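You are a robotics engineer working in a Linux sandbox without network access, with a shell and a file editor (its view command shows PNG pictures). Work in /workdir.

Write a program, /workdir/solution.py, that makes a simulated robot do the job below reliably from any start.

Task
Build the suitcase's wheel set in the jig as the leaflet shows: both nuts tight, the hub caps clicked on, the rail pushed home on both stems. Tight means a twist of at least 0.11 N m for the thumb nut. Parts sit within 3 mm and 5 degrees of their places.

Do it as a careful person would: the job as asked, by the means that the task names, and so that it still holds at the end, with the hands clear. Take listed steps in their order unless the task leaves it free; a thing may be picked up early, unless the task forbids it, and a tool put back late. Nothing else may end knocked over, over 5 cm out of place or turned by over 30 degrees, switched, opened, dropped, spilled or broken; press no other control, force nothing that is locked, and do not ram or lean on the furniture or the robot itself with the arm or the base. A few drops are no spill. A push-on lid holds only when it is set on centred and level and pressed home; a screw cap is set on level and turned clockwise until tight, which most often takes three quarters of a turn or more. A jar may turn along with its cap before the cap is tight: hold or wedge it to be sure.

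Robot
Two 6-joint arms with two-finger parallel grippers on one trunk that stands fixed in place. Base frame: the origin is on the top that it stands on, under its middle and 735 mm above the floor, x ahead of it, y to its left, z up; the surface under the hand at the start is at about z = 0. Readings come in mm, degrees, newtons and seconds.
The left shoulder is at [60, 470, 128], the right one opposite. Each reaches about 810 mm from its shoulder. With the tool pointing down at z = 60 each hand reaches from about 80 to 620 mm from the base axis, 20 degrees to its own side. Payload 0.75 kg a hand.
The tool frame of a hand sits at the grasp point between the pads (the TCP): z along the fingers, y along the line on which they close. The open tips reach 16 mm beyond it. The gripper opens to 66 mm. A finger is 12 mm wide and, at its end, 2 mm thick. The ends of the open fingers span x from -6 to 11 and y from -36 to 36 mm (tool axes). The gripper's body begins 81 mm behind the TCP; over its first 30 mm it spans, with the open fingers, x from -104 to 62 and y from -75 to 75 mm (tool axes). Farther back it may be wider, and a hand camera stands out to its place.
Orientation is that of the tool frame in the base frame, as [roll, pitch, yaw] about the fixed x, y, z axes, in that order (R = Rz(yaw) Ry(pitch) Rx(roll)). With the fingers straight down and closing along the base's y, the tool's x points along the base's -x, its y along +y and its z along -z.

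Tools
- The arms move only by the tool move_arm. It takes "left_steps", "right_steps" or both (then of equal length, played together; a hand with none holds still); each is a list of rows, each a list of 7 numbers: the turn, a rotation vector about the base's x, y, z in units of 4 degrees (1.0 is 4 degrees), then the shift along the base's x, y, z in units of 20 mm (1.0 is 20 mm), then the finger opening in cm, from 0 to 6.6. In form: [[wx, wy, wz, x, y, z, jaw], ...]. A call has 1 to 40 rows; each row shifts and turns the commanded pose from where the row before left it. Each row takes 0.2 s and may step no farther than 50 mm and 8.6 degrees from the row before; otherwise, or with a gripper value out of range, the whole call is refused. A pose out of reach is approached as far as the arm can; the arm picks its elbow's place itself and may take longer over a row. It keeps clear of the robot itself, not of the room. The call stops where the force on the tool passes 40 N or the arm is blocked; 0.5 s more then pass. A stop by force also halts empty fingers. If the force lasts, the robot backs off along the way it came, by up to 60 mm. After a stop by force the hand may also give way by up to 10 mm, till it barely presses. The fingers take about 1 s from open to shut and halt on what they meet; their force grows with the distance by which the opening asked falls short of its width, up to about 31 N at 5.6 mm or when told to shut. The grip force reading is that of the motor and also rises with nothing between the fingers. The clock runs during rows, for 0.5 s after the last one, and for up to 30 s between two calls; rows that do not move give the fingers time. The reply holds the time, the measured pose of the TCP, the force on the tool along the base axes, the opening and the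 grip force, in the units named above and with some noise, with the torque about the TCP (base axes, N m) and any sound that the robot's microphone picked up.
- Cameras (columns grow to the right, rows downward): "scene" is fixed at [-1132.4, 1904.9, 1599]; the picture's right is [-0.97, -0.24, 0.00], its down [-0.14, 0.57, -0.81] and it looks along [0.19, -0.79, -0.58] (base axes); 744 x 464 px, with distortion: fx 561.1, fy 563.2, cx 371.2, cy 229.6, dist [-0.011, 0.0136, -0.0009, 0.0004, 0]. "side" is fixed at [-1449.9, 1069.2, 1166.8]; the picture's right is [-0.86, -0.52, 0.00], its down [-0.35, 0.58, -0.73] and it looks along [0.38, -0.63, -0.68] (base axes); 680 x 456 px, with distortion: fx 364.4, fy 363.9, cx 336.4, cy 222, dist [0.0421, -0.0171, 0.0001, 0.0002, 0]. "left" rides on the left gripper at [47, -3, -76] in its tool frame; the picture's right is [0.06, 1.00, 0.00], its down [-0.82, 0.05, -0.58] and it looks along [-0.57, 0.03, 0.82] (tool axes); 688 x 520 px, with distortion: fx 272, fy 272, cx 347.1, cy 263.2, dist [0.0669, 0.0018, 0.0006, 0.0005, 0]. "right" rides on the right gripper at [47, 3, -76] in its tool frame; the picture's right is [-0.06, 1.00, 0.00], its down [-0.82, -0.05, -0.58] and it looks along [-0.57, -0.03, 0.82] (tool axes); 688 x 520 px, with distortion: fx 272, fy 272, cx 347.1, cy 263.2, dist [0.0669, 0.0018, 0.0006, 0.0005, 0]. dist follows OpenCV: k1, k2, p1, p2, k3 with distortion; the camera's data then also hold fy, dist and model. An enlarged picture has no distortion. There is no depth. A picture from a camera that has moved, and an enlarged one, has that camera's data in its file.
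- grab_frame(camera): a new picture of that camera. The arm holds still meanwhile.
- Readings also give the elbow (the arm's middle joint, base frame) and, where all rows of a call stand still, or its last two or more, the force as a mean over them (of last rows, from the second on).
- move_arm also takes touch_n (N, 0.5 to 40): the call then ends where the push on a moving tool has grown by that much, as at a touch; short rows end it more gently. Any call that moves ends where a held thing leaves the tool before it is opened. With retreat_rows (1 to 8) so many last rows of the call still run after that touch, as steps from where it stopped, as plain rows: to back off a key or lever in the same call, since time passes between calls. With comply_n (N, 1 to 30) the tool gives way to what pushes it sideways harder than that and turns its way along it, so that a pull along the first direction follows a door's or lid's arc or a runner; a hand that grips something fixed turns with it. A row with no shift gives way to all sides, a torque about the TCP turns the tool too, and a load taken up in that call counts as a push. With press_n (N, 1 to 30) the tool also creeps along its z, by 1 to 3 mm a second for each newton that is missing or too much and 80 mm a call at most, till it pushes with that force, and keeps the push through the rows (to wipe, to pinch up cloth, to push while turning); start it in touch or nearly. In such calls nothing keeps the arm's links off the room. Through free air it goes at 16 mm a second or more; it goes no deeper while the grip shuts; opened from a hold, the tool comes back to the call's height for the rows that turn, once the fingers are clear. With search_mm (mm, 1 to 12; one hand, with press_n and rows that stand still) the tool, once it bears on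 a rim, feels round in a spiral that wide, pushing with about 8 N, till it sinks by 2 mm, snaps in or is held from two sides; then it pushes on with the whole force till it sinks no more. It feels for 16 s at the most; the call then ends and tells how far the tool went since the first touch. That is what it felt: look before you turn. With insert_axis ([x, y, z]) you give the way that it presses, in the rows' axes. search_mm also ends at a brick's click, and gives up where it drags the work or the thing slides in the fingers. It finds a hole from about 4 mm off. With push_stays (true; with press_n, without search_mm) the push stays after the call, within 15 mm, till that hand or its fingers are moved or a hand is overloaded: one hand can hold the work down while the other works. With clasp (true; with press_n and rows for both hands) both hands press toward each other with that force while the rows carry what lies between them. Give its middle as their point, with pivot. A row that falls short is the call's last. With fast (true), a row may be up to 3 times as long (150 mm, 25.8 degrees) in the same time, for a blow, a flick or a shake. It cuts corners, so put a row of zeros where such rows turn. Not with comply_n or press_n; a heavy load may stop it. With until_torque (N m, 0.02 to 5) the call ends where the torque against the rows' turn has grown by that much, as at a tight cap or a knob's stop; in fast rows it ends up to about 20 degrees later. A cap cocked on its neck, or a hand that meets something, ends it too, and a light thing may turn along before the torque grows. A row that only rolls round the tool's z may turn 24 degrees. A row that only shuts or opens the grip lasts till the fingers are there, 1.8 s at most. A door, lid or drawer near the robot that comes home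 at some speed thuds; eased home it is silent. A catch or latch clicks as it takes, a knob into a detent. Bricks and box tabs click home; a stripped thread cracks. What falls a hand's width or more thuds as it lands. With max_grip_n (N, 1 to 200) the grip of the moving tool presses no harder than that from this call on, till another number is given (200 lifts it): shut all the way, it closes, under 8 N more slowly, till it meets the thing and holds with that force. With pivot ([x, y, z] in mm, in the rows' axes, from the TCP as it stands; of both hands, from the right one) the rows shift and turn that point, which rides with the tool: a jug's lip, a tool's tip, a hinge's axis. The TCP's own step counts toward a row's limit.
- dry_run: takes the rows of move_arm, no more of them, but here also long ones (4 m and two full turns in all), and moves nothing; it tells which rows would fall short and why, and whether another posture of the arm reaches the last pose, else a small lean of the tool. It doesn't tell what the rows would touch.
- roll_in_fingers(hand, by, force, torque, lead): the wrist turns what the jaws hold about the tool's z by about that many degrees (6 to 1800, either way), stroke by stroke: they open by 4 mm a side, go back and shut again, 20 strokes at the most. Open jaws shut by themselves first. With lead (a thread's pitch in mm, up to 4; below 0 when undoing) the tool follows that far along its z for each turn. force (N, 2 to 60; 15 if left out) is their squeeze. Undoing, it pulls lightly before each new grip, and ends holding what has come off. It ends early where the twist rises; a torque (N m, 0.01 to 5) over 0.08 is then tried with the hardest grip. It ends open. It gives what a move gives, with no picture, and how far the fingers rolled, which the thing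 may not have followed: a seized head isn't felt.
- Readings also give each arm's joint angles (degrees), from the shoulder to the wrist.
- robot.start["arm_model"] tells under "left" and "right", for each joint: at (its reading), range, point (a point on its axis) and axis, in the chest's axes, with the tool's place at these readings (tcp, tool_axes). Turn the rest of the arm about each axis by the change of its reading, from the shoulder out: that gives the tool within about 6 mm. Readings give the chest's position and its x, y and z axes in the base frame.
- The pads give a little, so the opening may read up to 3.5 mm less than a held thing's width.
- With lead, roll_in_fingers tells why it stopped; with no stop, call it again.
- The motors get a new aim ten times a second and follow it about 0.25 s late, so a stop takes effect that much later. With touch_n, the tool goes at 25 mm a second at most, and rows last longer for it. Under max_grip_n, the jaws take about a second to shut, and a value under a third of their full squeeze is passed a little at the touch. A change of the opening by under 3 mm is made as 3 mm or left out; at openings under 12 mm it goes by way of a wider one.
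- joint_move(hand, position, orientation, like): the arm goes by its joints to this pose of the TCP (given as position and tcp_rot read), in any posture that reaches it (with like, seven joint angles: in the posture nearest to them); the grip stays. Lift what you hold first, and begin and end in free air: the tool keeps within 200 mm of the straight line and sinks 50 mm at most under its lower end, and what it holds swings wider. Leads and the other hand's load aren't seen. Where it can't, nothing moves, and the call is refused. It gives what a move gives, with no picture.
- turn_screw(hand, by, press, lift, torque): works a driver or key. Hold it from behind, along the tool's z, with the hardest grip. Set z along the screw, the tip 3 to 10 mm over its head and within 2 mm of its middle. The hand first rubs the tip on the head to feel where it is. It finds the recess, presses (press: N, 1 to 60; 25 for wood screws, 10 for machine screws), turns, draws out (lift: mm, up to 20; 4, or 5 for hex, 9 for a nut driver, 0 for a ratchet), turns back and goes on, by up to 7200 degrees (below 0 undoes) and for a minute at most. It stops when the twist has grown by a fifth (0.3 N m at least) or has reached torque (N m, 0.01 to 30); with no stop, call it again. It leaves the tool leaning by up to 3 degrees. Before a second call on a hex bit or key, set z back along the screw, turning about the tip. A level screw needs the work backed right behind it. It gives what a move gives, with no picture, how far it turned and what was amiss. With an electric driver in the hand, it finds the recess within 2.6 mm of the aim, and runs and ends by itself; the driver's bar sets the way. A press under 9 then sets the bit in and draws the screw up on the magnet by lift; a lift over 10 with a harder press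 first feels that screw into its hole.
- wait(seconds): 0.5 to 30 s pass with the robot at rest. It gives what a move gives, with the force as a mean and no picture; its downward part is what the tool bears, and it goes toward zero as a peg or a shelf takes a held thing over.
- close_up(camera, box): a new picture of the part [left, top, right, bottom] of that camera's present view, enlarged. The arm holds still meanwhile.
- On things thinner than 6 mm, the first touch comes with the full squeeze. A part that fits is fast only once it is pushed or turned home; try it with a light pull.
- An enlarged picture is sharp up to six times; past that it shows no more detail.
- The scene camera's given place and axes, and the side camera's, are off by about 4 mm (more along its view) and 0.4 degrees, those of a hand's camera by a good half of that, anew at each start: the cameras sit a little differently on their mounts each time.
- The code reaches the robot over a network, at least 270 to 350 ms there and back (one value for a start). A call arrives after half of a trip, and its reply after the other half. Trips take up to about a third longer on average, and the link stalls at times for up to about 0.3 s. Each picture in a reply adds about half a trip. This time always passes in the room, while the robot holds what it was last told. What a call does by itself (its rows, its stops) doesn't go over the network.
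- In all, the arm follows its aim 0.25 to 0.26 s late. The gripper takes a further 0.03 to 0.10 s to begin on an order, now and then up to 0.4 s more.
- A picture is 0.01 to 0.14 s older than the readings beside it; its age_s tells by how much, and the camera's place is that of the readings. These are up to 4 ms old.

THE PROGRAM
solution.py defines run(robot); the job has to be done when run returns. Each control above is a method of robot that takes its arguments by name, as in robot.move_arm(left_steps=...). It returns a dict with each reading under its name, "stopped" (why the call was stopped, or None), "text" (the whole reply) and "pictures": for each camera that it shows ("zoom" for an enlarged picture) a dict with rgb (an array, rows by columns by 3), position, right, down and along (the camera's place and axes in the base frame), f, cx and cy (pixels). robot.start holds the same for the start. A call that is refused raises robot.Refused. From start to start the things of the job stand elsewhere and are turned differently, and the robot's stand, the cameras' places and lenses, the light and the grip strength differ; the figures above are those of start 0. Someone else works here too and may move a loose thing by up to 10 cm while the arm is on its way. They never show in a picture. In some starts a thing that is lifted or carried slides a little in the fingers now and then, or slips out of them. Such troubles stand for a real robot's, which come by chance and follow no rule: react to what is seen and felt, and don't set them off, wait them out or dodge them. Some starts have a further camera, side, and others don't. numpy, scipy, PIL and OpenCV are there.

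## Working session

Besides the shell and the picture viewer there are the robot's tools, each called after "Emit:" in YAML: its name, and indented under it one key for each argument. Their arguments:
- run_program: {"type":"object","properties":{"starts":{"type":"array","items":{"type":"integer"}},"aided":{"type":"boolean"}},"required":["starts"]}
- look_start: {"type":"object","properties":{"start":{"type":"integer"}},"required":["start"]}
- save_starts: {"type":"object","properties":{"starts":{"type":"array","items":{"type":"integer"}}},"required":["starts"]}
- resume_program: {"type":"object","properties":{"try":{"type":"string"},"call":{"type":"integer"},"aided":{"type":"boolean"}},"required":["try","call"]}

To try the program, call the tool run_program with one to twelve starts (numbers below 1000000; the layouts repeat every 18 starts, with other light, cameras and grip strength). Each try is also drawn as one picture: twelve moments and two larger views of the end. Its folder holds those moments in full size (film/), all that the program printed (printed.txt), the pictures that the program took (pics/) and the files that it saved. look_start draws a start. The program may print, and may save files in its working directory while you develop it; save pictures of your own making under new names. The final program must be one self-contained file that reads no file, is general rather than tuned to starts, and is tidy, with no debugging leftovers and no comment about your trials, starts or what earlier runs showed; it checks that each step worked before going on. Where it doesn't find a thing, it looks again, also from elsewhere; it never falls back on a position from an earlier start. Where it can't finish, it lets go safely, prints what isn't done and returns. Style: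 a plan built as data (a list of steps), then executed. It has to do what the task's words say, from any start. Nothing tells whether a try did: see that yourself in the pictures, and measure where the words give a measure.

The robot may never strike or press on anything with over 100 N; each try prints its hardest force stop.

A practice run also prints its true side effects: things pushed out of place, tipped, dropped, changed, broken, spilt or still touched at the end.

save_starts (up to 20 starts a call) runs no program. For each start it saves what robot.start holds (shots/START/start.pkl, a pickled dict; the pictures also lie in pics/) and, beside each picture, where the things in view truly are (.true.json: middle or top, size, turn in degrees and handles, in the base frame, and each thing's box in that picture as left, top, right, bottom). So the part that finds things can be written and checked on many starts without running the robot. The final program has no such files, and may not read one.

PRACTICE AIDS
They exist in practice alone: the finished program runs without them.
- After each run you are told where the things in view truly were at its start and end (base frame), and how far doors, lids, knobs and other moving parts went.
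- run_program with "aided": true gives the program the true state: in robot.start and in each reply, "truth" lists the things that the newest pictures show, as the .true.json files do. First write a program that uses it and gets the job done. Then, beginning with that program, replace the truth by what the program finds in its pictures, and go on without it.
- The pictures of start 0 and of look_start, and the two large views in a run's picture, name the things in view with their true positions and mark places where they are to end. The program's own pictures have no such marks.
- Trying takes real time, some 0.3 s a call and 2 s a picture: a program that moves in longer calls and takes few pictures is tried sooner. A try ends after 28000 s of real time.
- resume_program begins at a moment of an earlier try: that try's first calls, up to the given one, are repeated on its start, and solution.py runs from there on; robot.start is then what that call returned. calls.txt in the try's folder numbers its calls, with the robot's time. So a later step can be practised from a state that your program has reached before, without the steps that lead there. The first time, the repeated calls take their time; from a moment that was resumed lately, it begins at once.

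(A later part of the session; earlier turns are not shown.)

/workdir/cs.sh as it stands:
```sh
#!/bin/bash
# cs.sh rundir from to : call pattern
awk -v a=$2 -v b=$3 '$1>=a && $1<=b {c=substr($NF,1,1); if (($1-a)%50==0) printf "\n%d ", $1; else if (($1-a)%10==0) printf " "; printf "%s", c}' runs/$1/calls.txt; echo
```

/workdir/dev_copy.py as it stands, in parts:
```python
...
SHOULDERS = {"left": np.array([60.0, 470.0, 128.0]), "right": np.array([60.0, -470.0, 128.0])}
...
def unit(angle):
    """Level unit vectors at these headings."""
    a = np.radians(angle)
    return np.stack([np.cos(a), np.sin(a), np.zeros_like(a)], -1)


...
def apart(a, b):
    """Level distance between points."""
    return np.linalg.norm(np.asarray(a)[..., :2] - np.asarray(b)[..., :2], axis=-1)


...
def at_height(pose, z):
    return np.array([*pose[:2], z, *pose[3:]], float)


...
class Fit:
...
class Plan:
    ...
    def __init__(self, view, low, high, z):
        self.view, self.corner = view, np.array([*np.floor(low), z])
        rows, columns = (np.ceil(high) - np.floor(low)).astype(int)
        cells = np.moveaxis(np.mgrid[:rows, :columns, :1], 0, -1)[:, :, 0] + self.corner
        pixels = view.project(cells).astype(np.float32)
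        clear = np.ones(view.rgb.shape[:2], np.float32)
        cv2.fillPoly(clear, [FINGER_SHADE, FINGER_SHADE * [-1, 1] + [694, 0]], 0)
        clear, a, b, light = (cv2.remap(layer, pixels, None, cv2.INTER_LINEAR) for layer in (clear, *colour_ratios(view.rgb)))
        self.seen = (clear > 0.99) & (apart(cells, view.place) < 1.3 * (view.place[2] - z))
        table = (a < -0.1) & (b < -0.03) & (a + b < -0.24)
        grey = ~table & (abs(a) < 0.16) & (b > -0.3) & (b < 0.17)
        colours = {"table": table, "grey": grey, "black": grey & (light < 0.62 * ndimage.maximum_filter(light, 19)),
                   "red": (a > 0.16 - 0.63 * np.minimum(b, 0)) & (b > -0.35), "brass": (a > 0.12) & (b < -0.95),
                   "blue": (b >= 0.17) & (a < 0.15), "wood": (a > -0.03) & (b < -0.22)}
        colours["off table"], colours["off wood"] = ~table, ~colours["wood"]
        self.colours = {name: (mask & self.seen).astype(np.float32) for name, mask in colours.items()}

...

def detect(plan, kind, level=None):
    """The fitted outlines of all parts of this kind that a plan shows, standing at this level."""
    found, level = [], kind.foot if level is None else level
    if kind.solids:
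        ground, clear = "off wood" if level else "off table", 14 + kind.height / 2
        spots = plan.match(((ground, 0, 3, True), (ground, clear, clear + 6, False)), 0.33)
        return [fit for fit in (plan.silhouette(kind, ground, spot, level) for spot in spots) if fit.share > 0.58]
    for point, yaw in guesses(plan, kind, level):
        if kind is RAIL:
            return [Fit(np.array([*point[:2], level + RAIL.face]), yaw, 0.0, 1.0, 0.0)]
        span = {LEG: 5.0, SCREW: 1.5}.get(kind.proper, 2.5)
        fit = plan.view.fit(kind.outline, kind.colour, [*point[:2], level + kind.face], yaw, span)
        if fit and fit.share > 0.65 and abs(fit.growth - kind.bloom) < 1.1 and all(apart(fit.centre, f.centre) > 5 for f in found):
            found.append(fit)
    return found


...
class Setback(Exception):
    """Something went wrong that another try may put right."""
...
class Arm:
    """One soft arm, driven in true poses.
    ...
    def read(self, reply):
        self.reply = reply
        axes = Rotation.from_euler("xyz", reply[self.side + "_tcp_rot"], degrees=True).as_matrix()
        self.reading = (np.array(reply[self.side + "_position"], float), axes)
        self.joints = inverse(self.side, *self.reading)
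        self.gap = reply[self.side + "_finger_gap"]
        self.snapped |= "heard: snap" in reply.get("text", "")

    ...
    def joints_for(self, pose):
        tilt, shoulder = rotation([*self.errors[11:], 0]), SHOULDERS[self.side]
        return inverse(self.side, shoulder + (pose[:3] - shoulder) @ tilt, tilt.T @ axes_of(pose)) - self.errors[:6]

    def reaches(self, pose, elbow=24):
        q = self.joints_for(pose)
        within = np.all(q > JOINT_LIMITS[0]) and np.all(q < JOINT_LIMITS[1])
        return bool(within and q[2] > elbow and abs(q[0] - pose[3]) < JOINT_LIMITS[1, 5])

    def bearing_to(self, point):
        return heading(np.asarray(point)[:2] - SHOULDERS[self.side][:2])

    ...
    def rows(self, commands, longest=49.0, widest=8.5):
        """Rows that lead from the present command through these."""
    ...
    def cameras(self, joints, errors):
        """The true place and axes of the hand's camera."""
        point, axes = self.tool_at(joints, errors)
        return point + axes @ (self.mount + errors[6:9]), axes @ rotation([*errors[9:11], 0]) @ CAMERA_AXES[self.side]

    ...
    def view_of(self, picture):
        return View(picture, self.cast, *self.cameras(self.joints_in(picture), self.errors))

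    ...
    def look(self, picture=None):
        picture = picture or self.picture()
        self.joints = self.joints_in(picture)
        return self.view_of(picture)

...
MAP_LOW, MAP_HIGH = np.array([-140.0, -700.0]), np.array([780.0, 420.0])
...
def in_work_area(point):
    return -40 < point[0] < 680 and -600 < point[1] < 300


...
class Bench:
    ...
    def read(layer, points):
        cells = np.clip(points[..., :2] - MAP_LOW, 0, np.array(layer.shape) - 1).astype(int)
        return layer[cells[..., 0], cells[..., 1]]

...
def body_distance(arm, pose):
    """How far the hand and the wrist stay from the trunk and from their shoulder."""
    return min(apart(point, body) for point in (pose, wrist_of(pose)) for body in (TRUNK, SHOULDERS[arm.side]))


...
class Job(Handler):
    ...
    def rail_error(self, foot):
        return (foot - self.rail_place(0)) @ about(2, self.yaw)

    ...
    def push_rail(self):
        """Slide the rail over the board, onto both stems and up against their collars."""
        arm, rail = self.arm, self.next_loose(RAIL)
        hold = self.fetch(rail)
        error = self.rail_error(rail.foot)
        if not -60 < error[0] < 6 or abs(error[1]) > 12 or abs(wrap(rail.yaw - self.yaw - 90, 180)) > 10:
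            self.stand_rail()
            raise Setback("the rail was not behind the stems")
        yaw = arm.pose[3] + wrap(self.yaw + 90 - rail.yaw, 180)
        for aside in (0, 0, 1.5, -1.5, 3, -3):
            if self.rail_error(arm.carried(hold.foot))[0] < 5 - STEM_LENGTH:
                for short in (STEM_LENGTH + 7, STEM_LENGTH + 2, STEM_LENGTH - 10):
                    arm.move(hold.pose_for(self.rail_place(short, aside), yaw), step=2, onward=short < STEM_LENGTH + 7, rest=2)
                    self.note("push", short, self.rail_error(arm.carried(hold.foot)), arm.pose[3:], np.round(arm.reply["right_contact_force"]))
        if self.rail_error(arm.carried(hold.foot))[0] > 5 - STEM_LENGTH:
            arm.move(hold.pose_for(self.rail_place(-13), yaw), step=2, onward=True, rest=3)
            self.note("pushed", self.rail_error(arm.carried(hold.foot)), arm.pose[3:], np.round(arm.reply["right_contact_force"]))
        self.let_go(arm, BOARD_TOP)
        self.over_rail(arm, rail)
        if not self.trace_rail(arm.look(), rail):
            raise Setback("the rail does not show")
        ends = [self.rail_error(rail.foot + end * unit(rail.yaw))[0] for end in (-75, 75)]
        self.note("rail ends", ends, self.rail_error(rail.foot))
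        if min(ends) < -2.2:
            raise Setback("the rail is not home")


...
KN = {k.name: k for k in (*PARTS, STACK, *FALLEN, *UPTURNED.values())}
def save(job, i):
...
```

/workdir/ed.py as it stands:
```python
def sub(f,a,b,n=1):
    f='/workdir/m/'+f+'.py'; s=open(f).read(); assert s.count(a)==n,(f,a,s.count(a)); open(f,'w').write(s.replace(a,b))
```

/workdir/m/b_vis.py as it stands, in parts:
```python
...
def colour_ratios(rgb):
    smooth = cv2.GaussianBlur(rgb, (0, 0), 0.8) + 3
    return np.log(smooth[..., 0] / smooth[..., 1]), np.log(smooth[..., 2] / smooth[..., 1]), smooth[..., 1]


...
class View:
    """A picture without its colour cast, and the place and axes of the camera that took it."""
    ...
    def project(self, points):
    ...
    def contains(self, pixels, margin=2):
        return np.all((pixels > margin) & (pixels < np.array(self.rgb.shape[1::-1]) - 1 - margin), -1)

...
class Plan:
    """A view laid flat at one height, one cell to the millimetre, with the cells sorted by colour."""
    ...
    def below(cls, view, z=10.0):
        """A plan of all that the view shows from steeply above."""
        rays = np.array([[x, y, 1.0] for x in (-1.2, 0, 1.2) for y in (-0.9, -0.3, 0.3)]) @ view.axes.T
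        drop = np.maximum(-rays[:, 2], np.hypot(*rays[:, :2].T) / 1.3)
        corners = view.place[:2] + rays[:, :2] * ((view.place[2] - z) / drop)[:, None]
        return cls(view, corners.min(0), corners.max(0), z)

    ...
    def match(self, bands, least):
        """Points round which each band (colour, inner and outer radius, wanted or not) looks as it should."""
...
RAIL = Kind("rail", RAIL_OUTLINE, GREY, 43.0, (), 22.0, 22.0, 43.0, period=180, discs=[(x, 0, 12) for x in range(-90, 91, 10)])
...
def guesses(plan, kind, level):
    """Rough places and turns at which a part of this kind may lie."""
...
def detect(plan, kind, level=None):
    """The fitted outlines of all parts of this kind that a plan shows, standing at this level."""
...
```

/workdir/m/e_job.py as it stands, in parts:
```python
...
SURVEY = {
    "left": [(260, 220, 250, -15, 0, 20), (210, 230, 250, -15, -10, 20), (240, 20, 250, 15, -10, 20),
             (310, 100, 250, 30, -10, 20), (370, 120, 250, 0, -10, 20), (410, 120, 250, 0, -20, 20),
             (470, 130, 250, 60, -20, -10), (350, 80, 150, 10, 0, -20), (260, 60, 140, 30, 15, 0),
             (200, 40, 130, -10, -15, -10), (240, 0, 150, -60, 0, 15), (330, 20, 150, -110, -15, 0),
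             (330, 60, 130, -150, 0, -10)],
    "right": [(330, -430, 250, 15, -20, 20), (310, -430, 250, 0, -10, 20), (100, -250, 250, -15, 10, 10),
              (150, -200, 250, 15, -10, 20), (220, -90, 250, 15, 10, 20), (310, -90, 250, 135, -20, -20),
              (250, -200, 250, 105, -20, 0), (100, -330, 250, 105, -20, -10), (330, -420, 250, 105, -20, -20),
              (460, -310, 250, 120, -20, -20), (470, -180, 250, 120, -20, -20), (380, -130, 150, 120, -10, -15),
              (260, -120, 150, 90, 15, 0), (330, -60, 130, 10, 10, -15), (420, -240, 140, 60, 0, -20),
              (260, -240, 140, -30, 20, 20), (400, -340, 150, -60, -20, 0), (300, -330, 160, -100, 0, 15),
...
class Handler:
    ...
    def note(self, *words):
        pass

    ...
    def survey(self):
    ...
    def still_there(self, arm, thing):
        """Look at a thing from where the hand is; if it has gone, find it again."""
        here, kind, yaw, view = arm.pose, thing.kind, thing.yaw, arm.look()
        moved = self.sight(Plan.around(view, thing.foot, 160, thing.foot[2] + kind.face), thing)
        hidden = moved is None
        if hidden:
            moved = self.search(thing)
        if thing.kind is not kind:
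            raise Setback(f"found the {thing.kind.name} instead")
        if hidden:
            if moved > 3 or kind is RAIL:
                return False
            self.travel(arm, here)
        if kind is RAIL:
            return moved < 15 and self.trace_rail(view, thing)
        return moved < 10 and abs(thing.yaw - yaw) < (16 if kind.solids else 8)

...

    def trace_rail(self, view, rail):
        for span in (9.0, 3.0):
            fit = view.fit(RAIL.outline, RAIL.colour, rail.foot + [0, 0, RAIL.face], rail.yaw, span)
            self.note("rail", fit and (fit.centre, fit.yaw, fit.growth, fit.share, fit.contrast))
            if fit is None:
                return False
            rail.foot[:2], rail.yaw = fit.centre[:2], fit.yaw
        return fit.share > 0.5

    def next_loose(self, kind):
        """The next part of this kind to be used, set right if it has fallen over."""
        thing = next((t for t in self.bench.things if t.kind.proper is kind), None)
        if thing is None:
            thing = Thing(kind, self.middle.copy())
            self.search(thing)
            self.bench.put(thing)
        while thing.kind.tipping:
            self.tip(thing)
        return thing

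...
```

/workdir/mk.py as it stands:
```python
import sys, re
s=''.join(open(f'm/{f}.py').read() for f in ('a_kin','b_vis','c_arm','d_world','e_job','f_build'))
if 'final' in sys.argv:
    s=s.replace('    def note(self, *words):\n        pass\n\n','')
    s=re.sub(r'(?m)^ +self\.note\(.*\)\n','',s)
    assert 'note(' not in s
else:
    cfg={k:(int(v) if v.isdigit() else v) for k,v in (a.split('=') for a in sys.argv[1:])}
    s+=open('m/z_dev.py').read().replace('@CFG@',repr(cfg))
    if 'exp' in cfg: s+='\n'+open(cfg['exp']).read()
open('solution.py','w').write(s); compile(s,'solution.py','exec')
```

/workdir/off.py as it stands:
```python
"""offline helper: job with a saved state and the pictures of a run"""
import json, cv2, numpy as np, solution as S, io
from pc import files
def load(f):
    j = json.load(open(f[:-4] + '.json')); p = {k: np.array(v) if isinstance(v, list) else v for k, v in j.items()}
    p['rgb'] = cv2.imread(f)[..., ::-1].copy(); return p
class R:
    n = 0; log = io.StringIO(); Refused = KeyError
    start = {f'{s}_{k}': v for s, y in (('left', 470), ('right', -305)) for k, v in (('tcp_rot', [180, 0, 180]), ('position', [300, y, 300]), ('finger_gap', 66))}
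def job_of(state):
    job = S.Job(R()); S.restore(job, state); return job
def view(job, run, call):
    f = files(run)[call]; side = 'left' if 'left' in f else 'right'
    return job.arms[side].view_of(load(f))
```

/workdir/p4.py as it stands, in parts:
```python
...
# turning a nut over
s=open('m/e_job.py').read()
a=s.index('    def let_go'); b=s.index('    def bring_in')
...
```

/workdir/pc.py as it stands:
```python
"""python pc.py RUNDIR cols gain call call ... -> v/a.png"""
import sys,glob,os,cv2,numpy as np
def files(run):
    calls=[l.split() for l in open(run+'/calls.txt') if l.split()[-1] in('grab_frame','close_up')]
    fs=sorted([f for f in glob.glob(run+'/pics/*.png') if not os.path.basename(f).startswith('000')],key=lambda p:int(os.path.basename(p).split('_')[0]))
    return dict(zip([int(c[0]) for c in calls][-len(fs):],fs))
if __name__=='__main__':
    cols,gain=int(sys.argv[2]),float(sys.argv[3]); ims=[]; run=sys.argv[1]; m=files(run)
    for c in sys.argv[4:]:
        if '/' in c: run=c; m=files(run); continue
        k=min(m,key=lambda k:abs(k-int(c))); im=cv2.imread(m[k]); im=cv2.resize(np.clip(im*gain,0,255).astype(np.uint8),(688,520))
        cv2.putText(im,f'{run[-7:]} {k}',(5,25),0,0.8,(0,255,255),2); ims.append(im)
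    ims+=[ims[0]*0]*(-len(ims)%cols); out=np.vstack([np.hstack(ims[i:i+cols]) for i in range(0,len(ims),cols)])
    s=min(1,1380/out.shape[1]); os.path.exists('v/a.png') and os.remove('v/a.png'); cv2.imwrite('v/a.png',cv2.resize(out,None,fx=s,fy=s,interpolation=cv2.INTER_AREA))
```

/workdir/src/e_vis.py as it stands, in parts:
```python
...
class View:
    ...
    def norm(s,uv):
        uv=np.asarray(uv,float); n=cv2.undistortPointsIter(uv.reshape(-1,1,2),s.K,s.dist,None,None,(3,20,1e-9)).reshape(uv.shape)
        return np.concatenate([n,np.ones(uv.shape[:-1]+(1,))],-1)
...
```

```bash
cd /workdir && cat > det_sum2.py <<'EOF'
import glob, pickle, numpy as np
want = dict(wheel=4, bearing=4, nut=2, leg=2, cap=2, washer=2, axle=2, rail=1)
for f in sorted(glob.glob('det/*.pkl'))[:18] + sorted(glob.glob('det/*.pkl'))[26:27]:
    D = pickle.load(open(f, 'rb')); row = []
    for k, n in want.items():
        G = []
        for d in D:
            p = np.array(d[3:5])
            if d[2] != k or not (-40 < p[0] < 680 and -600 < p[1] < 300): continue
            g = next((g for g in G if np.linalg.norm(g[0] - p) < (45 if k == 'rail' else 26)), None)
            G.append([p]) if g is None else g.append(p)
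        G.sort(key=lambda g: -len(g))
        row += [f'{k}{g[0].round().astype(int).tolist()}x{len(g)}'.replace(' ', '') for i, g in enumerate(G) if (k == 'rail' and len(g) > 1) or (k != 'rail' and (len(g) < 3 and i < n or i >= n and len(g) > 1))]
    print(f[-7:-4], *row)
EOF
python det_sum2.py; cat > cover.py <<'EOF'
import numpy as np, cv2, pickle, dev_copy as S
from off import load, R
cal = pickle.load(open('cal/072_start230.pkl', 'rb'))
def layer(arm, pose, p):
    v = S.View(p, arm.cast, *arm.cameras(arm.joints_for(np.array(pose, float)), arm.errors)); plan = S.Plan.below(v)
    seen = cv2.erode(plan.seen.astype(np.uint8), cv2.getStructuringElement(cv2.MORPH_ELLIPSE, (45, 45)), borderValue=0).astype(np.float32)
    move = np.float32([[1, 0, plan.corner[1] - S.MAP_LOW[1]], [0, 1, plan.corner[0] - S.MAP_LOW[0]]])
    return cv2.warpAffine(seen, move, tuple((S.MAP_HIGH - S.MAP_LOW).astype(int)[::-1].tolist()), flags=cv2.INTER_NEAREST)
arms = {s: S.Arm(R(), s) for s in cal}; pics = {s: load(cal[s]['files'][0]) for s in cal}
def total(survey): return sum(layer(arms[s], pose, pics[s]) for s in survey for pose in survey[s])
def show(t):
    print('  x\\y', *[f'{y:4d}' for y in range(240, -581, -40)])
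    for x in range(640, -21, -40): print(f'{x:5d}', *[f'{int(t[x - int(S.MAP_LOW[0]), y - int(S.MAP_LOW[1])]):4d}' for y in range(240, -581, -40)])
if __name__ == '__main__': show(total(S.SURVEY))
EOF
python cover.py
```

```text
200 nut[134,-268]x2 rail[220,-203]x5 rail[450,-571]x2 rail[555,-60]x2 rail[534,-306]x2
201 rail[118,-94]x4 rail[534,-51]x2 rail[525,-248]x2 rail[533,-149]x2
202 nut[200,-412]x1 rail[211,-219]x5 rail[572,-33]x3 rail[441,-555]x2 rail[532,-129]x2
203 rail[215,-177]x5 rail[457,-559]x2 rail[555,-56]x2 rail[534,-298]x2
204 rail[116,-118]x3 rail[549,-121]x3 rail[628,-23]x2 rail[462,-569]x2 rail[534,-227]x2
205 rail[206,-147]x7 rail[218,-60]x2 rail[535,-56]x2 rail[612,-368]x2 rail[527,-278]x2
206 rail[157,-278]x5 rail[540,-61]x3 rail[405,-567]x2 rail[531,-281]x2
207 leg[565,119]x1 rail[151,-314]x5 rail[540,-100]x3 rail[536,-332]x2
208 axle[160,-58]x3 rail[216,-159]x7 rail[519,-114]x4 rail[217,-111]x2 rail[450,-557]x2
209 nut[226,-499]x1 cap[580,-469]x1 rail[73,-207]x3 rail[530,-61]x3 rail[525,-283]x2
210 wheel[583,117]x1 leg[466,-4]x2 rail[191,-229]x6 rail[526,-76]x2 rail[513,-177]x2 rail[507,-307]x2
211 rail[226,-178]x4 rail[578,-50]x3 rail[619,-353]x2 rail[531,-271]x2
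212 rail[235,-200]x5 rail[22,11]x2 rail[433,-550]x2 rail[538,-130]x2 rail[540,-45]x2 rail[527,-284]x2
213 cap[558,-507]x1 rail[102,-143]x3 rail[432,-564]x2 rail[535,-231]x2 rail[545,-146]x2 rail[532,-303]x2
214 rail[220,-188]x4 rail[530,-50]x3 rail[527,-280]x2
215 wheel[599,135]x2 rail[71,-216]x3 rail[528,-52]x3 rail[385,-556]x2 rail[128,-180]x2
216 wheel[611,65]x1 rail[509,-92]x4 rail[369,-550]x3 rail[104,-237]x3
217 nut[100,-328]x1 rail[90,-178]x3 rail[527,-44]x3 rail[526,-265]x2
226 rail[216,-161]x9 rail[519,-119]x5 rail[514,-297]x2
  x\y  240  200  160  120   80   40    0  -40  -80 -120 -160 -200 -240 -280 -320 -360 -400 -440 -480 -520 -560
  640    1    1    1    0    1    1    2    2    2    0    0    1    1    1    2    1    2    2    1    1    1
  600    2    2    2    1    2    2    2    3    3    2    0    1    1    2    2    1    1    2    1    1    1
  560    2    2    3    3    2    3    3    3    3    3    4    1    2    5    6    4    2    2    2    1    1
  520    2    3    3    4    4    4    5    5    4    6    7    4    5    6    7    4    3    4    3    2    2
  480    2    2    3    6    6    5    4    6    7    6    6    6    5    7    6    6    4    4    5    3    2
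  440    2    3    4    6    7    7    7    7    6    8    6    5    7    9    6    6    7    6    6    4    3
  400    2    3    4    7    8    9    9    9    7   10    7    7    9    7    7    7    7    8    6    5    2
  360    5    5    7    9   12   10    7   10   10    9    8   10   11    6    9    8    7    6    5    5    3
  320    3    5    7   11   10   13   12   13   12    9    7    8    9    7    8    5    4    5    3    4    2
  280    3    5    8    7   10   13   16   14   12   10    6    7   10    9    6    6    4    4    5    4    2
  240    3    4    5    5    7   13   15   12   11    8    7    7    9    9    7    7    5    5    4    4    3
  200    3    4    5    6    4    9    9    9    9    5    4    6    6    8    7    5    5    4    4    4    4
  160    5    5    5    4    5    8    9    8    5    6    5    6    6    8    5    5    3    4    5    4    3
  120    5    6    6    6    7    7    8    8    7    6    4    4    5    6    6    4    2    2    2    1    1
   80    4    4    6    5    5    6    7    8    7    4    3    3    4    5    5    3    3    2    2    1    1
   40    3    3    3    4    4    4    4    4    4    3    3    3    3    3    3    3    4    3    2    1    0
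    0    0    0    0    0    1    1    2    2    3    1    3    3    2    3    3    2    3    2    2    0    0
```

```bash
cd /workdir && cat > misses.py <<'EOF'
"""python misses.py kindname start:x,y ... -> v/b.png crops of all survey views that see the point"""
import sys, glob, pickle, numpy as np, cv2, dev_copy as S
from off import load, R
kind = S.KN[sys.argv[1]]; rows = []
for arg in sys.argv[2:]:
    st, xy = arg.split(':'); P = np.array([*map(float, xy.split(',')), kind.foot + kind.face]); ims = []
    cal = pickle.load(open(glob.glob(f'cal/*{st}.pkl')[0], 'rb'))
    for side, c in cal.items():
        arm = S.Arm(R(), side); arm.errors, arm.cast, arm.mount, arm.skew = c['errors'], c['cast'], c['mount'], c['skew']
        for pf in c['files']:
            v = arm.view_of(load(pf))
            if not v.contains(v.project(P)) or S.apart(P, v.place) > 1.3 * (v.place[2] - 10): continue
            plan = S.Plan.below(v); cell = (P - plan.corner)[:2].astype(int)
            if not (np.all(cell >= 0) and np.all(cell < plan.seen.shape) and plan.seen[tuple(cell)]): continue
            found = [f for f in S.detect(plan, kind) if S.apart(f.centre, P) < 25]
            best = next((t for t in (0.8, 0.62, 0.45, 0.3, 0.2, 0.1) if kind.bands and any(S.apart(p, P) < 25 for p in plan.match(kind.bands, t))), 0)
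            g = [(p, y) for p, y in S.guesses(plan, kind, kind.foot) if S.apart(p, P) < 25]
            fit = g and v.fit(kind.outline, kind.colour, [*g[0][0][:2], P[2]], g[0][1], 2.5)
            px = v.project(P); h = int(v.f * 40 / np.linalg.norm(P - v.place))
            crop = cv2.resize(cv2.getRectSubPix(np.clip(v.rgb, 0, 255).astype(np.uint8), (2 * h, 2 * h), px.tolist())[..., ::-1].copy(), (170, 170), interpolation=cv2.INTER_NEAREST)
            a, b, l = (x[int(px[1]), int(px[0])] for x in S.colour_ratios(v.rgb))
            cv2.putText(crop, f"{st} {'OK' if found else 'no'} m{best}", (2, 14), 0, 0.5, (0, 255, 255), 1)
            if fit: cv2.putText(crop, f's{fit.share:.2f} g{fit.growth:.1f}', (2, 164), 0, 0.5, (0, 255, 255), 1)
            ims.append(crop)
    rows.append(np.hstack((ims + [np.zeros((170, 170, 3), np.uint8)] * 8)[:8]))
cv2.imwrite('v/b.png', np.vstack(rows))
EOF
python misses.py nut 217:100,-328 202:200,-412 209:226,-499 200:134,-268 235:100,-328
```

```text
(no output)
```

View /workdir/v/b.png

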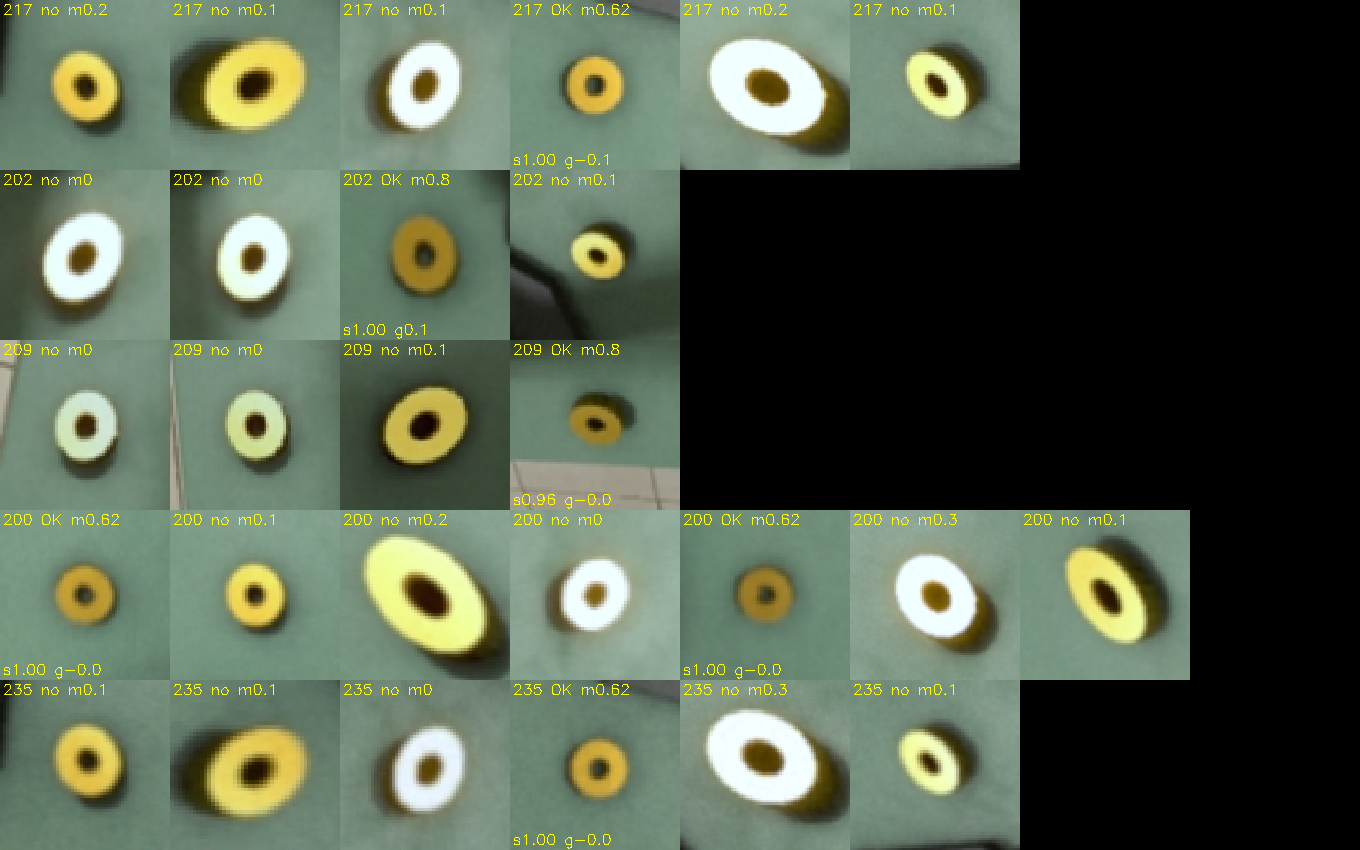

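```bash
cd /workdir && cat > rates.py <<'EOF'
import glob, pickle, numpy as np, dev_copy as S, cover
t = cover.total(S.SURVEY); want = dict(wheel=4, bearing=4, nut=2, leg=2, cap=2, washer=2, axle=2, rail=1); out = {k: [] for k in want}; places = []
for f in sorted(glob.glob('det/*.pkl')):
    D = pickle.load(open(f, 'rb'))
    for k, n in want.items():
        G = []
        for d in D:
            p = np.array(d[3:5])
            if d[2] != k or not S.in_work_area(p) or k == 'rail' and p[0] > 300: continue
            g = next((g for g in G if np.linalg.norm(g[0] - p) < (45 if k == 'rail' else 26)), None)
            G.append([p]) if g is None else g.append(p)
        for g in sorted(G, key=lambda g: -len(g))[:n]:
            c = t[tuple((np.median(g, 0) - S.MAP_LOW).astype(int))]; out[k].append((len(g) / max(c, 1), f[-7:-4], *np.median(g, 0).round().astype(int).tolist(), len(g), int(c))); places.append(np.median(g, 0))
for k, v in out.items():
    v.sort(); print(k, 'median %.2f' % np.median([x[0] for x in v]), *[f'{x[1]}:{x[2]},{x[3]}({x[4]}/{x[5]})' for x in v[:6]])
places = np.array(places); print(places.min(0), places.max(0)); np.save('places.npy', places)
EOF
python rates.py
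```

```text
wheel median 1.00 210:583,117(1/2) 216:611,65(1/2) 228:584,117(1/2) 234:611,64(1/2) 203:113,-78(6/8) 213:111,4(6/8)
bearing median 1.29 211:504,-358(3/4) 229:504,-361(3/4) 211:483,-158(5/6) 203:225,-307(7/8) 208:22,-302(3/3) 209:290,-492(5/5)
nut median 1.00 202:200,-412(1/5) 217:100,-328(1/5) 235:98,-327(1/5) 209:226,-499(1/4) 200:134,-268(2/7) 218:136,-268(2/7)
leg median 1.00 207:565,119(1/3) 210:464,0(2/4) 228:464,0(2/4) 211:409,31(5/9) 214:434,-117(4/7) 200:118,145(4/6)
cap median 1.00 209:580,-469(1/2) 227:581,-468(1/2) 208:187,-489(3/5) 200:134,-200(4/6) 218:137,-199(4/6) 200:220,-483(3/4)
washer median 1.00 227:379,-428(5/10) 207:299,-512(3/5) 209:377,-429(6/10) 225:298,-512(3/5) 229:385,-433(5/8) 206:390,-473(4/6)
axle median 1.37 204:66,-268(3/4) 207:438,-454(6/6) 208:475,-457(6/6) 217:224,-323(7/7) 218:399,-457(7/7) 222:67,-266(3/3)
rail median 1.00 204:125,-130(3/6) 224:156,-260(4/7) 222:122,-133(3/5) 229:223,-158(3/5) 201:118,-111(4/6) 206:157,-254(5/7)
[  21.13 -515.47] [610.87 195.27]
```

```bash
cd /workdir && cat > addposes.py <<'EOF'
import numpy as np, cv2, itertools, dev_copy as S, cover
arms, pics = cover.arms, cover.pics
G = np.moveaxis(np.mgrid[20:621:20, -520:201:20, 10:11], 0, -1).reshape(-1, 3).astype(float)
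G = G[(S.apart(G, S.TRUNK) > 100) & (S.apart(G, S.SHOULDERS['right']) > 120) & ~((G[:, 0] > 520) & (G[:, 1] > -430) & (G[:, 1] < 20))]
ring = np.vstack([[0, 0, 0], 30 * S.unit(np.arange(0, 360, 45))]); P = G[:, None] + ring
clear = np.ones((520, 688), np.uint8); cv2.fillPoly(clear, [S.FINGER_SHADE, S.FINGER_SHADE * [-1, 1] + [694, 0]], 0)
V = {s: S.View(pics[s], np.zeros(2), None, None) for s in arms}
def seen(s, pose):
    v = V[s]; v.place, v.axes = arms[s].cameras(arms[s].joints_for(pose), arms[s].errors); px = v.project(P)
    ok = v.contains(px) & (S.apart(P, v.place) < 1.25 * (v.place[2] - 10)); i = np.clip(px, 0, [687, 519]).astype(int)
    return (ok & (clear[i[..., 1], i[..., 0]] > 0)).all(1)
count = sum(seen(s, np.array(p, float)).astype(int) for s in S.SURVEY for p in S.SURVEY[s]); print(np.bincount(count)[:7])
cands = []
for s in arms:
    for x, y, turn, lx, ly in itertools.product(range(120, 481, 60), range(-460, 221, 60), (0, 45, -45, 90, -90, 130, -130), (-20, 0, 20), (-20, 0, 20)):
        if s == 'left' and y < 0 or s == 'right' and y > 0: continue
        b = arms[s].bearing_to([x, y]); pose = np.array([x, y, 250, 5 * round((b + turn) / 5), lx, ly], float); q = arms[s].joints_for(pose)
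        if arms[s].reaches(pose, 36) and 20 < q[4] < 114 and abs(q[3]) < 45 and S.body_distance(arms[s], pose) > 215: cands.append((s, pose, seen(s, pose)))
print(len(cands)); W = np.array([8, 4, 2, 1, 0.3] + [0] * 40)
for k in range(6):
    s, pose, m = max(cands, key=lambda c: W[count][c[2]].sum() - 0.05 * abs(c[1][3] - arms[c[0]].bearing_to(c[1])))
    gain = W[count][m].sum(); count = count + m; cands = [c for c in cands if not (c[0] == s and S.apart(c[1], pose) < 70 and abs(c[1][3] - pose[3]) < 50)]
    print(s, pose, arms[s].joints_for(pose).round(), round(gain), np.bincount(count)[:6])
print(G[count < 3][:, :2].astype(int).tolist())
EOF
python addposes.py
```

```text
[  1   4  17 100 138 130 128]
2401
right [ 120. -220.  250.  -55.    0.   20.] [ 63. -15. 104.  18. 100. 120.] 96 [  1   4   7  47 159 145]
left [120. 200. 250.  15. -20.  20.] [-58. -23. 113. -28.  84. -71.] 59 [  0   1   5  41 136 145]
right [ 300. -460.  250.    0.   20.   20.] [-11.  -9. 100.  17. 112.  -8.] 42 [  0   1   4  19 103 154]
right [ 180. -160.  250.   25.    0.   20.] [ 59.   1.  87.  17. 102.  36.] 24 [  0   0   2  17  77 163]
right [ 180. -280.  250.   60.  -20.    0.] [ 65. -14. 103.  -9. 109.   4.] 15 [  0   0   2  11  54 157]
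left [120. 200. 250. -75.   0.  20.] [-65. -11. 101. -18.  99.   9.] 11 [  0   0   0   8  52 154]
[]
```

```bash
cd /workdir && sed -i 's/< 1.25 \* (v.place/< 1.0 * (v.place/; s/range(120, 481, 60), range(-460, 221, 60), (0, 45, -45, 90, -90, 130, -130), (-20, 0, 20), (-20, 0, 20))/range(120, 541, 60), range(-460, 221, 60), (0, 45, -45, 90, -90), (-20, 0, 20), (-25, -10, 0, 20))/' addposes.py && python addposes.py
```

```text
[  9   7  42 192 194 149 122]
2615
right [ 360. -460.  250.    0.    0.   20.] [  2.   2.  86.   1. 112.   2.] 139 [  5   8  32 155 180 193]
left [180. 140. 250.  20. -20.  20.] [-55.  -7.  98. -28.  84. -73.] 102 [  0   9  32 131 173 178]
right [ 180. -280.  250.  150.  -20.  -25.] [ 82. -19. 111. -28. 104. -71.] 87 [  0   9  26  78 180 188]
left [420. 140. 250. -90.  20. -25.] [-55.  27.  54.  32. 100.  41.] 68 [  0   9  16  49 188 192]
right [ 420. -400.  250.  -35.   20.   20.] [  0.  13.  73.  22. 113.  41.] 50 [  0   5  16  42 150 189]
left [ 180.  200.  250. -110.    0.   20.] [-55.  -6.  95. -17. 102.  53.] 46 [  0   0  16  36 143 195]
[[20, 100], [20, 120], [20, 140], [20, 160], [20, 180], [60, -340], [60, -320], [140, -380], [140, -360], [160, -400], [160, -380], [600, -520], [620, -520], [620, -500], [620, -480], [620, 80]]
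```

```bash
cd /workdir && sed -i "s/^ring = /G = G[S.apart(G[:, None], np.load('places.npy')[None]).min(1) < 35]\nring = /" addposes.py && python addposes.py
```

```text
[  0   0  29 152 173 136 106]
2615
right [ 240. -340.  250.  125.  -20.  -25.] [ 64. -27. 117. -31.  96. -63.] 113 [  0   0  14 104 168 160]
right [ 300. -460.  250.    0.   20.   20.] [-11.  -9. 100.  17. 112.  -8.] 56 [  0   0  10  77 144 168]
left [ 360.  140.  250. -140.   20.  -25.] [-61.  19.  66.  32. 100.  83.] 58 [  0   0   3  47 158 168]
right [ 180. -280.  250.  150.  -20.  -25.] [ 82. -19. 111. -28. 104. -71.] 38 [  0   0   3  26 123 178]
left [420. 140. 250. -90.  20. -25.] [-55.  27.  54.  32. 100.  41.] 24 [  0   0   3  15  90 189]
right [ 360. -340.  250.   70.  -20.    0.] [ 33.   0.  88. -17. 103. -39.] 21 [  0   0   0  13  62 176]
[]
```

```bash
cd /workdir && cat > t_rail.py <<'EOF'
import sys, glob, pickle, numpy as np, cv2, dev_copy as S
from off import load, R
cv2.setNumThreads(1)
for f in sorted(glob.glob('det/*.pkl'))[int(sys.argv[1]):30:4]:
    D = [d for d in pickle.load(open(f, 'rb')) if d[2] == 'rail' and S.in_work_area(d[3:5])]; cal = pickle.load(open(f.replace('det/', 'cal/'), 'rb')); T, F = [], []
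    for side, pf, _, *p in D:
        c = cal[side]; arm = S.Arm(R(), side); arm.errors, arm.cast, arm.mount, arm.skew = c['errors'], c['cast'], c['mount'], c['skew']
        v = arm.view_of(load(pf)); fit = S.detect(S.Plan.below(v), S.RAIL)[0]
        for span in (9.0, 3.0): fit = fit and v.fit(S.RAIL.outline, S.RAIL.colour, fit.centre, fit.yaw, span)
        (T if p[0] < 300 and -400 < p[1] < -40 else F).append(f'{fit.share:.2f}/{fit.growth:.0f}' if fit else '-')
    print(f[-7:-4], 'true', *T, '| false', *F, flush=True)
EOF
(OMP_NUM_THREADS=1 python t_rail.py 0 > a.log &  OMP_NUM_THREADS=1 python t_rail.py 3 > b.log; wait); cat a.log b.log | cut -c1-260
```

```text
200 true 0.79/-0 0.62/-2 0.78/-1 0.69/-1 0.66/-0 | false 0.18/0 0.50/0 0.28/-0 0.22/-1 - 0.13/0 - - 0.41/-3 0.25/0 0.12/0 0.31/1 0.25/2 0.21/-0 0.53/-4
204 true 0.31/0 0.32/1 0.81/-2 0.56/-1 | false 0.28/-2 0.50/-0 0.16/-0 0.25/1 0.22/-2 0.31/-0 0.24/1 0.43/5 0.06/0 0.40/-3 0.34/-0 0.16/-1 0.26/1 0.19/0 0.40/1 0.25/3
208 true 0.76/-0 0.43/-4 0.57/-1 0.53/0 0.76/-1 0.79/-1 0.84/-1 0.41/-1 0.78/-2 | false 0.49/0 0.16/1 0.21/-1 - 0.46/-3 0.41/4 - 0.41/-3 0.13/0 0.18/-1 0.31/1 0.16/-2 0.16/-1 0.47/-5
212 true 0.74/-0 0.40/0 0.62/-2 0.91/-2 0.72/-3 | false 0.16/0 0.37/0 0.24/-1 0.15/1 0.31/-1 0.22/0 - 0.50/0 0.40/-3 0.28/-0 0.15/-2 0.26/-2 0.32/-5 0.18/0 0.47/-5
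216 true 0.66/-2 0.82/-1 - 0.10/0 | false 0.31/-2 0.29/0 0.41/-1 0.31/1 0.07/0 0.41/-3 0.10/-1 0.40/-0 0.18/0 0.35/-1 0.38/1
220 true 0.72/-0 0.57/-1 0.74/-2 0.62/-1 0.65/-2 0.63/-0 | false 0.19/-0 0.43/-0 0.16/1 0.22/-2 - 0.15/-0 - 0.37/4 0.41/-3 0.40/1 0.13/0 0.22/-0 0.43/2 0.40/-3
224 true 0.40/-2 0.66/-2 0.62/-0 0.50/-5 0.74/-2 0.37/-0 | false 0.38/2 0.29/-1 0.26/-1 0.43/-0 - - - 0.41/-3 0.31/1 0.16/-1 0.26/-1 0.25/-1 0.15/1 0.51/-5
228 true 0.74/-1 0.62/-2 0.91/-1 0.84/-4 0.50/-5 0.68/-1 | false 0.37/-1 0.19/0 0.15/0 0.16/2 - - 0.28/-1 0.22/-1 0.28/-2 0.25/1 0.31/-1 0.51/-5
203 true 0.84/-4 0.79/-4 0.84/-0 0.63/-2 0.66/-0 | false 0.16/-0 0.18/1 0.34/2 - 0.15/0 - - 0.40/-3 0.25/0 0.12/0 0.29/2 0.31/-3 0.19/-1 0.46/-5
207 true 0.84/-1 0.21/-0 0.35/0 0.66/-2 0.34/0 0.24/-2 | false 0.25/1 0.41/-2 0.62/-4 0.13/0 - 0.41/-3 0.22/1 0.44/0 0.18/0 0.16/1 0.22/2
211 true 0.74/-0 0.75/-1 0.74/-1 0.12/-0 0.82/-0 | false 0.13/0 0.49/0 0.34/2 0.10/-0 0.44/2 0.34/3 0.44/-1 0.25/0 0.10/-1 0.22/2 0.22/-1 0.50/-5
215 true 0.93/-2 0.99/-1 0.49/-1 0.65/-2 0.10/-0 | false 0.49/-0 0.44/1 0.31/1 0.43/-1 - 0.41/3 0.43/-3 0.26/1 0.34/-5 0.10/0 0.41/0
219 true 0.49/-1 0.53/-4 0.74/-1 0.78/-3 0.71/-1 0.16/-1 | false 0.43/-2 0.22/-3 0.24/-2 0.15/0 0.44/-1 0.13/-0 - - 0.43/-3 0.10/-1 0.16/-1 0.19/-0 0.16/-0 0.41/0
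223 true 0.76/-0 0.49/-1 0.35/-0 0.65/-0 0.82/-4 0.82/-0 0.93/-1 0.41/-1 0.76/-1 | false 0.43/1 0.37/3 0.19/1 - 0.40/-1 - - 0.13/-0 0.09/-1 0.29/-3 0.15/-1 0.13/1 0.29/1
227 true 0.81/-0 0.63/-3 0.79/-5 | false 0.32/-2 0.41/2 0.31/0 0.62/2 0.43/-0 0.21/1 - 0.38/3 0.22/0 0.18/-1 0.25/1 0.24/-1 0.21/-1 0.49/-4
```

```bash
cd /workdir && grep -h -E "^[0-9]+ rail \(" runs/0[3-7]*/log.txt | awk 'NR%2==0 {print $(NF-1)}' | sort -n | awk '{a[NR]=$1} END {print NR, a[1], a[2], a[3], a[4], a[5], a[int(NR/10)], a[int(NR/2)]}'
```

```text
95 0.69 0.69 0.71 0.71 0.71 0.71 0.82
```

```bash
cd /workdir && cat > p1.py <<'EOF'
from ed import sub
sub('b_vis', '''"brass": (a > 0.12) & (b < -0.95),''', '''"brass": (a > -0.08) & (b < np.clip(-0.4 - 3 * a, -0.95, -0.45)),''')
sub('b_vis', '''def detect(plan, kind, level=None):''', '''def trace_rail(view, foot, yaw):
    """The rail's outline near this place and turn; None if it does not show."""
    fit = view.fit(RAIL.outline, RAIL.colour, foot + [0, 0, RAIL.face], yaw, 9.0)
    fit = fit and view.fit(RAIL.outline, RAIL.colour, fit.centre, fit.yaw, 3.0)
    return fit if fit and fit.share > 0.55 else None


def detect(plan, kind, level=None):''')
sub('b_vis', '''            return [Fit(np.array([*point[:2], level + RAIL.face]), yaw, 0.0, 1.0, 0.0)]
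''', '''            fit = trace_rail(plan.view, at_height(point, level), yaw)
            return [fit] if fit else []
''')
s = open('m/e_job.py').read()
a, b = s.index('    def trace_rail(self, view, rail):'), s.index('    def next_loose(self, kind):')
open('m/e_job.py', 'w').write(s[:a] + s[b:])
sub('e_job', '''        if kind is RAIL:
            return moved < 15 and self.trace_rail(view, thing)
''', '''        if kind is RAIL:
            return moved < 15
''')
sub('f_build', '''        if not self.trace_rail(arm.look(), rail):
            raise Setback("the rail does not show")
        ends = [self.rail_error(rail.foot + end * unit(rail.yaw))[0] for end in (-75, 75)]
        self.note("rail ends", ends, self.rail_error(rail.foot))
''', '''        fit = trace_rail(arm.look(), rail.foot, rail.yaw)
        if fit is None:
            raise Setback("the rail does not show")
        ends = [self.rail_error(fit.centre + end * unit(fit.yaw))[0] for end in (-75, 75)]
        self.note("rail ends", ends, self.rail_error(fit.centre), fit.share)
''')
sub('e_job', '''             (310, 100, 250, 30, -10, 20), (370, 120, 250, 0, -10, 20), (410, 120, 250, 0, -20, 20),
             (470, 130, 250, 60, -20, -10), (350, 80, 150, 10, 0, -20), (260, 60, 140, 30, 15, 0),
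             (200, 40, 130, -10, -15, -10), (240, 0, 150, -60, 0, 15), (330, 20, 150, -110, -15, 0),
             (330, 60, 130, -150, 0, -10)],
    "right": [(330, -430, 250, 15, -20, 20), (310, -430, 250, 0, -10, 20), (100, -250, 250, -15, 10, 10),
              (150, -200, 250, 15, -10, 20), (220, -90, 250, 15, 10, 20), (310, -90, 250, 135, -20, -20),
              (250, -200, 250, 105, -20, 0), (100, -330, 250, 105, -20, -10), (330, -420, 250, 105, -20, -20),
''', '''             (310, 100, 250, 30, -10, 20), (370, 120, 250, 0, -10, 20), (410, 120, 250, 0, -20, 20),
             (420, 140, 250, -90, 20, -25), (470, 130, 250, 60, -20, -10), (350, 80, 150, 10, 0, -20),
             (260, 60, 140, 30, 15, 0), (200, 40, 130, -10, -15, -10), (240, 0, 150, -60, 0, 15),
             (330, 20, 150, -110, -15, 0), (330, 60, 130, -150, 0, -10)],
    "right": [(330, -430, 250, 15, -20, 20), (480, -450, 250, -10, 0, -10), (310, -430, 250, 0, -10, 20),
              (300, -460, 250, 0, 20, 20), (100, -250, 250, -15, 10, 10), (150, -200, 250, 15, -10, 20),
              (220, -90, 250, 15, 10, 20), (310, -90, 250, 135, -20, -20), (250, -200, 250, 105, -20, 0),
              (100, -330, 250, 105, -20, -10), (240, -340, 250, 125, -20, -25), (330, -420, 250, 105, -20, -20),
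''')
EOF
python p1.py; rm p1.py; grep -n "trace_rail" m/*.py; python mk.py last=1; cp solution.py dev_copy.py; python cover.py | sed -n '1,5p;12,16p'; python - <<'EOF'
import dev_copy as S, numpy as np, cover
for s, p in (('right', (480, -450, 250, -10, 0, -10)), ('left', (420, 140, 250, -90, 20, -25))): print(cover.arms[s].joints_for(np.array(p, float)).round())
EOF
python misses.py nut 217:100,-328 202:200,-412 209:226,-499 200:134,-268 235:100,-328
```

```text
m/b_vis.py:329:def trace_rail(view, foot, yaw):
m/b_vis.py:345:            fit = trace_rail(plan.view, at_height(point, level), yaw)
m/f_build.py:330:        fit = trace_rail(arm.look(), rail.foot, rail.yaw)
  x\y  240  200  160  120   80   40    0  -40  -80 -120 -160 -200 -240 -280 -320 -360 -400 -440 -480 -520 -560
  640    2    2    1    0    1    2    3    3    2    0    1    2    2    1    2    1    2    3    2    2    1
  600    3    3    3    2    3    3    3    4    3    2    1    3    3    4    4    2    3    3    2    2    1
  560    3    3    4    4    3    4    4    4    3    3    4    2    4    7    8    6    4    3    3    2    1
  520    3    4    4    5    5    5    6    6    4    6    7    4    6    8    9    6    5    6    4    3    3
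  240    3    4    5    5    7   13   15   12   12   10    9    9   11   11    9    9    6    6    6    6    5
  200    3    4    5    6    4    9    9    9   10    7    6    8    8   10    9    6    6    5    6    6    6
  160    5    5    5    4    5    8    9    8    6    8    7    8    8   10    6    6    4    5    7    6    5
  120    5    6    6    6    7    7    8    8    8    7    5    5    6    6    6    4    2    2    2    2    2
   80    4    4    6    5    5    6    7    8    8    5    4    4    5    5    5    3    3    2    2    2    1
[ 3.  5. 80. -1. 85. 13.]
[-55.  27.  54.  32. 100.  41.]
```

View /workdir/v/b.png

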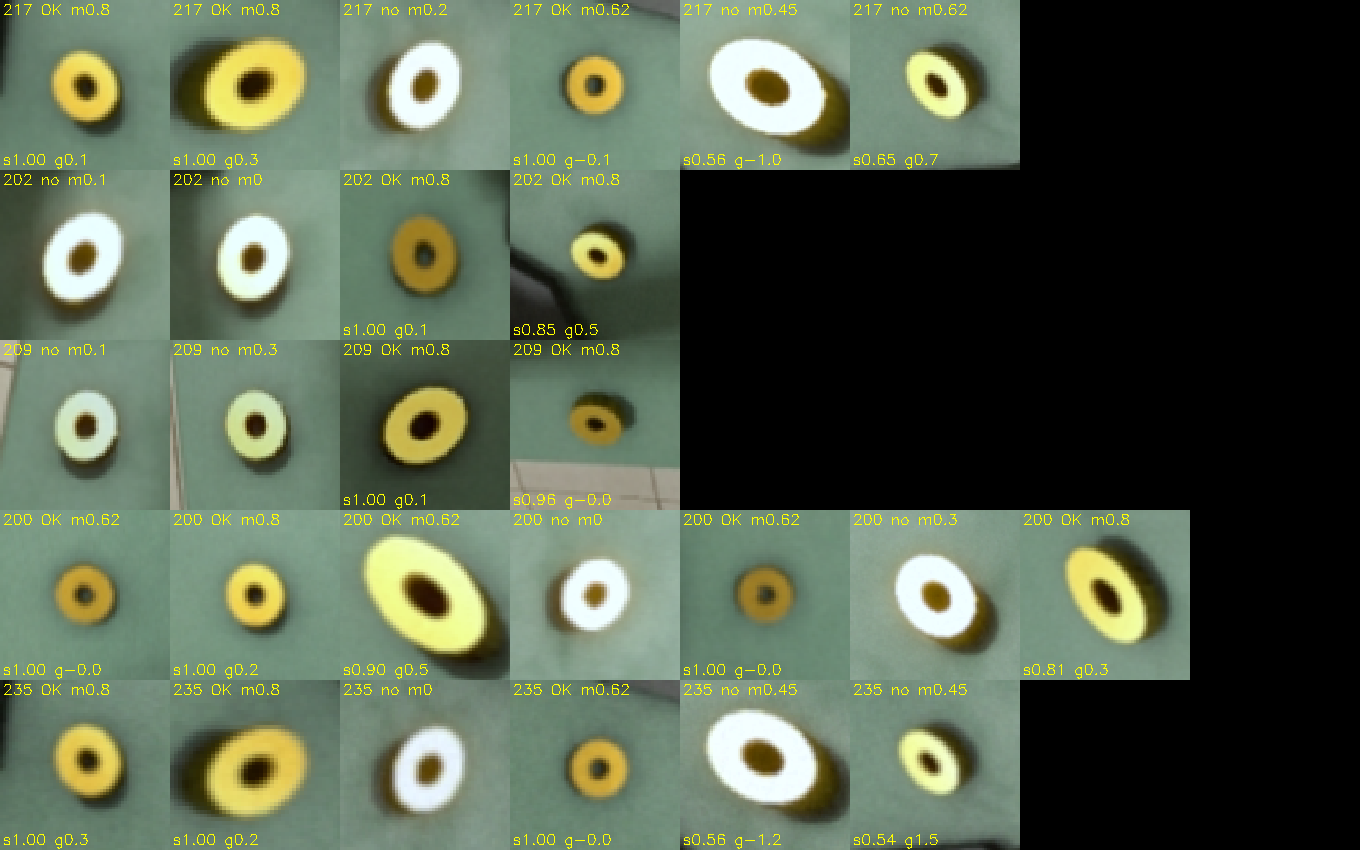

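```bash
cd /workdir && ./cs.sh 072_start231 560 740; grep -l "wheel has been moved" runs/0*/printed.txt
```

```text
560 mmcmcmjmjm gmmmmmcmmm mmmmmmjmgm mmmmmmmmcd mjmmmmmmmm
610 jmdmgmmmmm mmmmcmjmgm mcmmmmmmmm mmmmmmmcmj mgmmcmmmmm
660 mmmmmcmjmg mmmmmcmjmc mmmmmmmmmm mmcmcmjmgm mmmmmcmjmc
710 mmmmmmmmmm mcmjmgmmmm cmmcmmmmmm m
runs/062_start217/printed.txt
runs/072_start231/printed.txt
```

```bash
cd /workdir && python pc.py runs/072_start231 4 1.2 623 627 630 647 651 654 666 670
```

```text
(no output)
```

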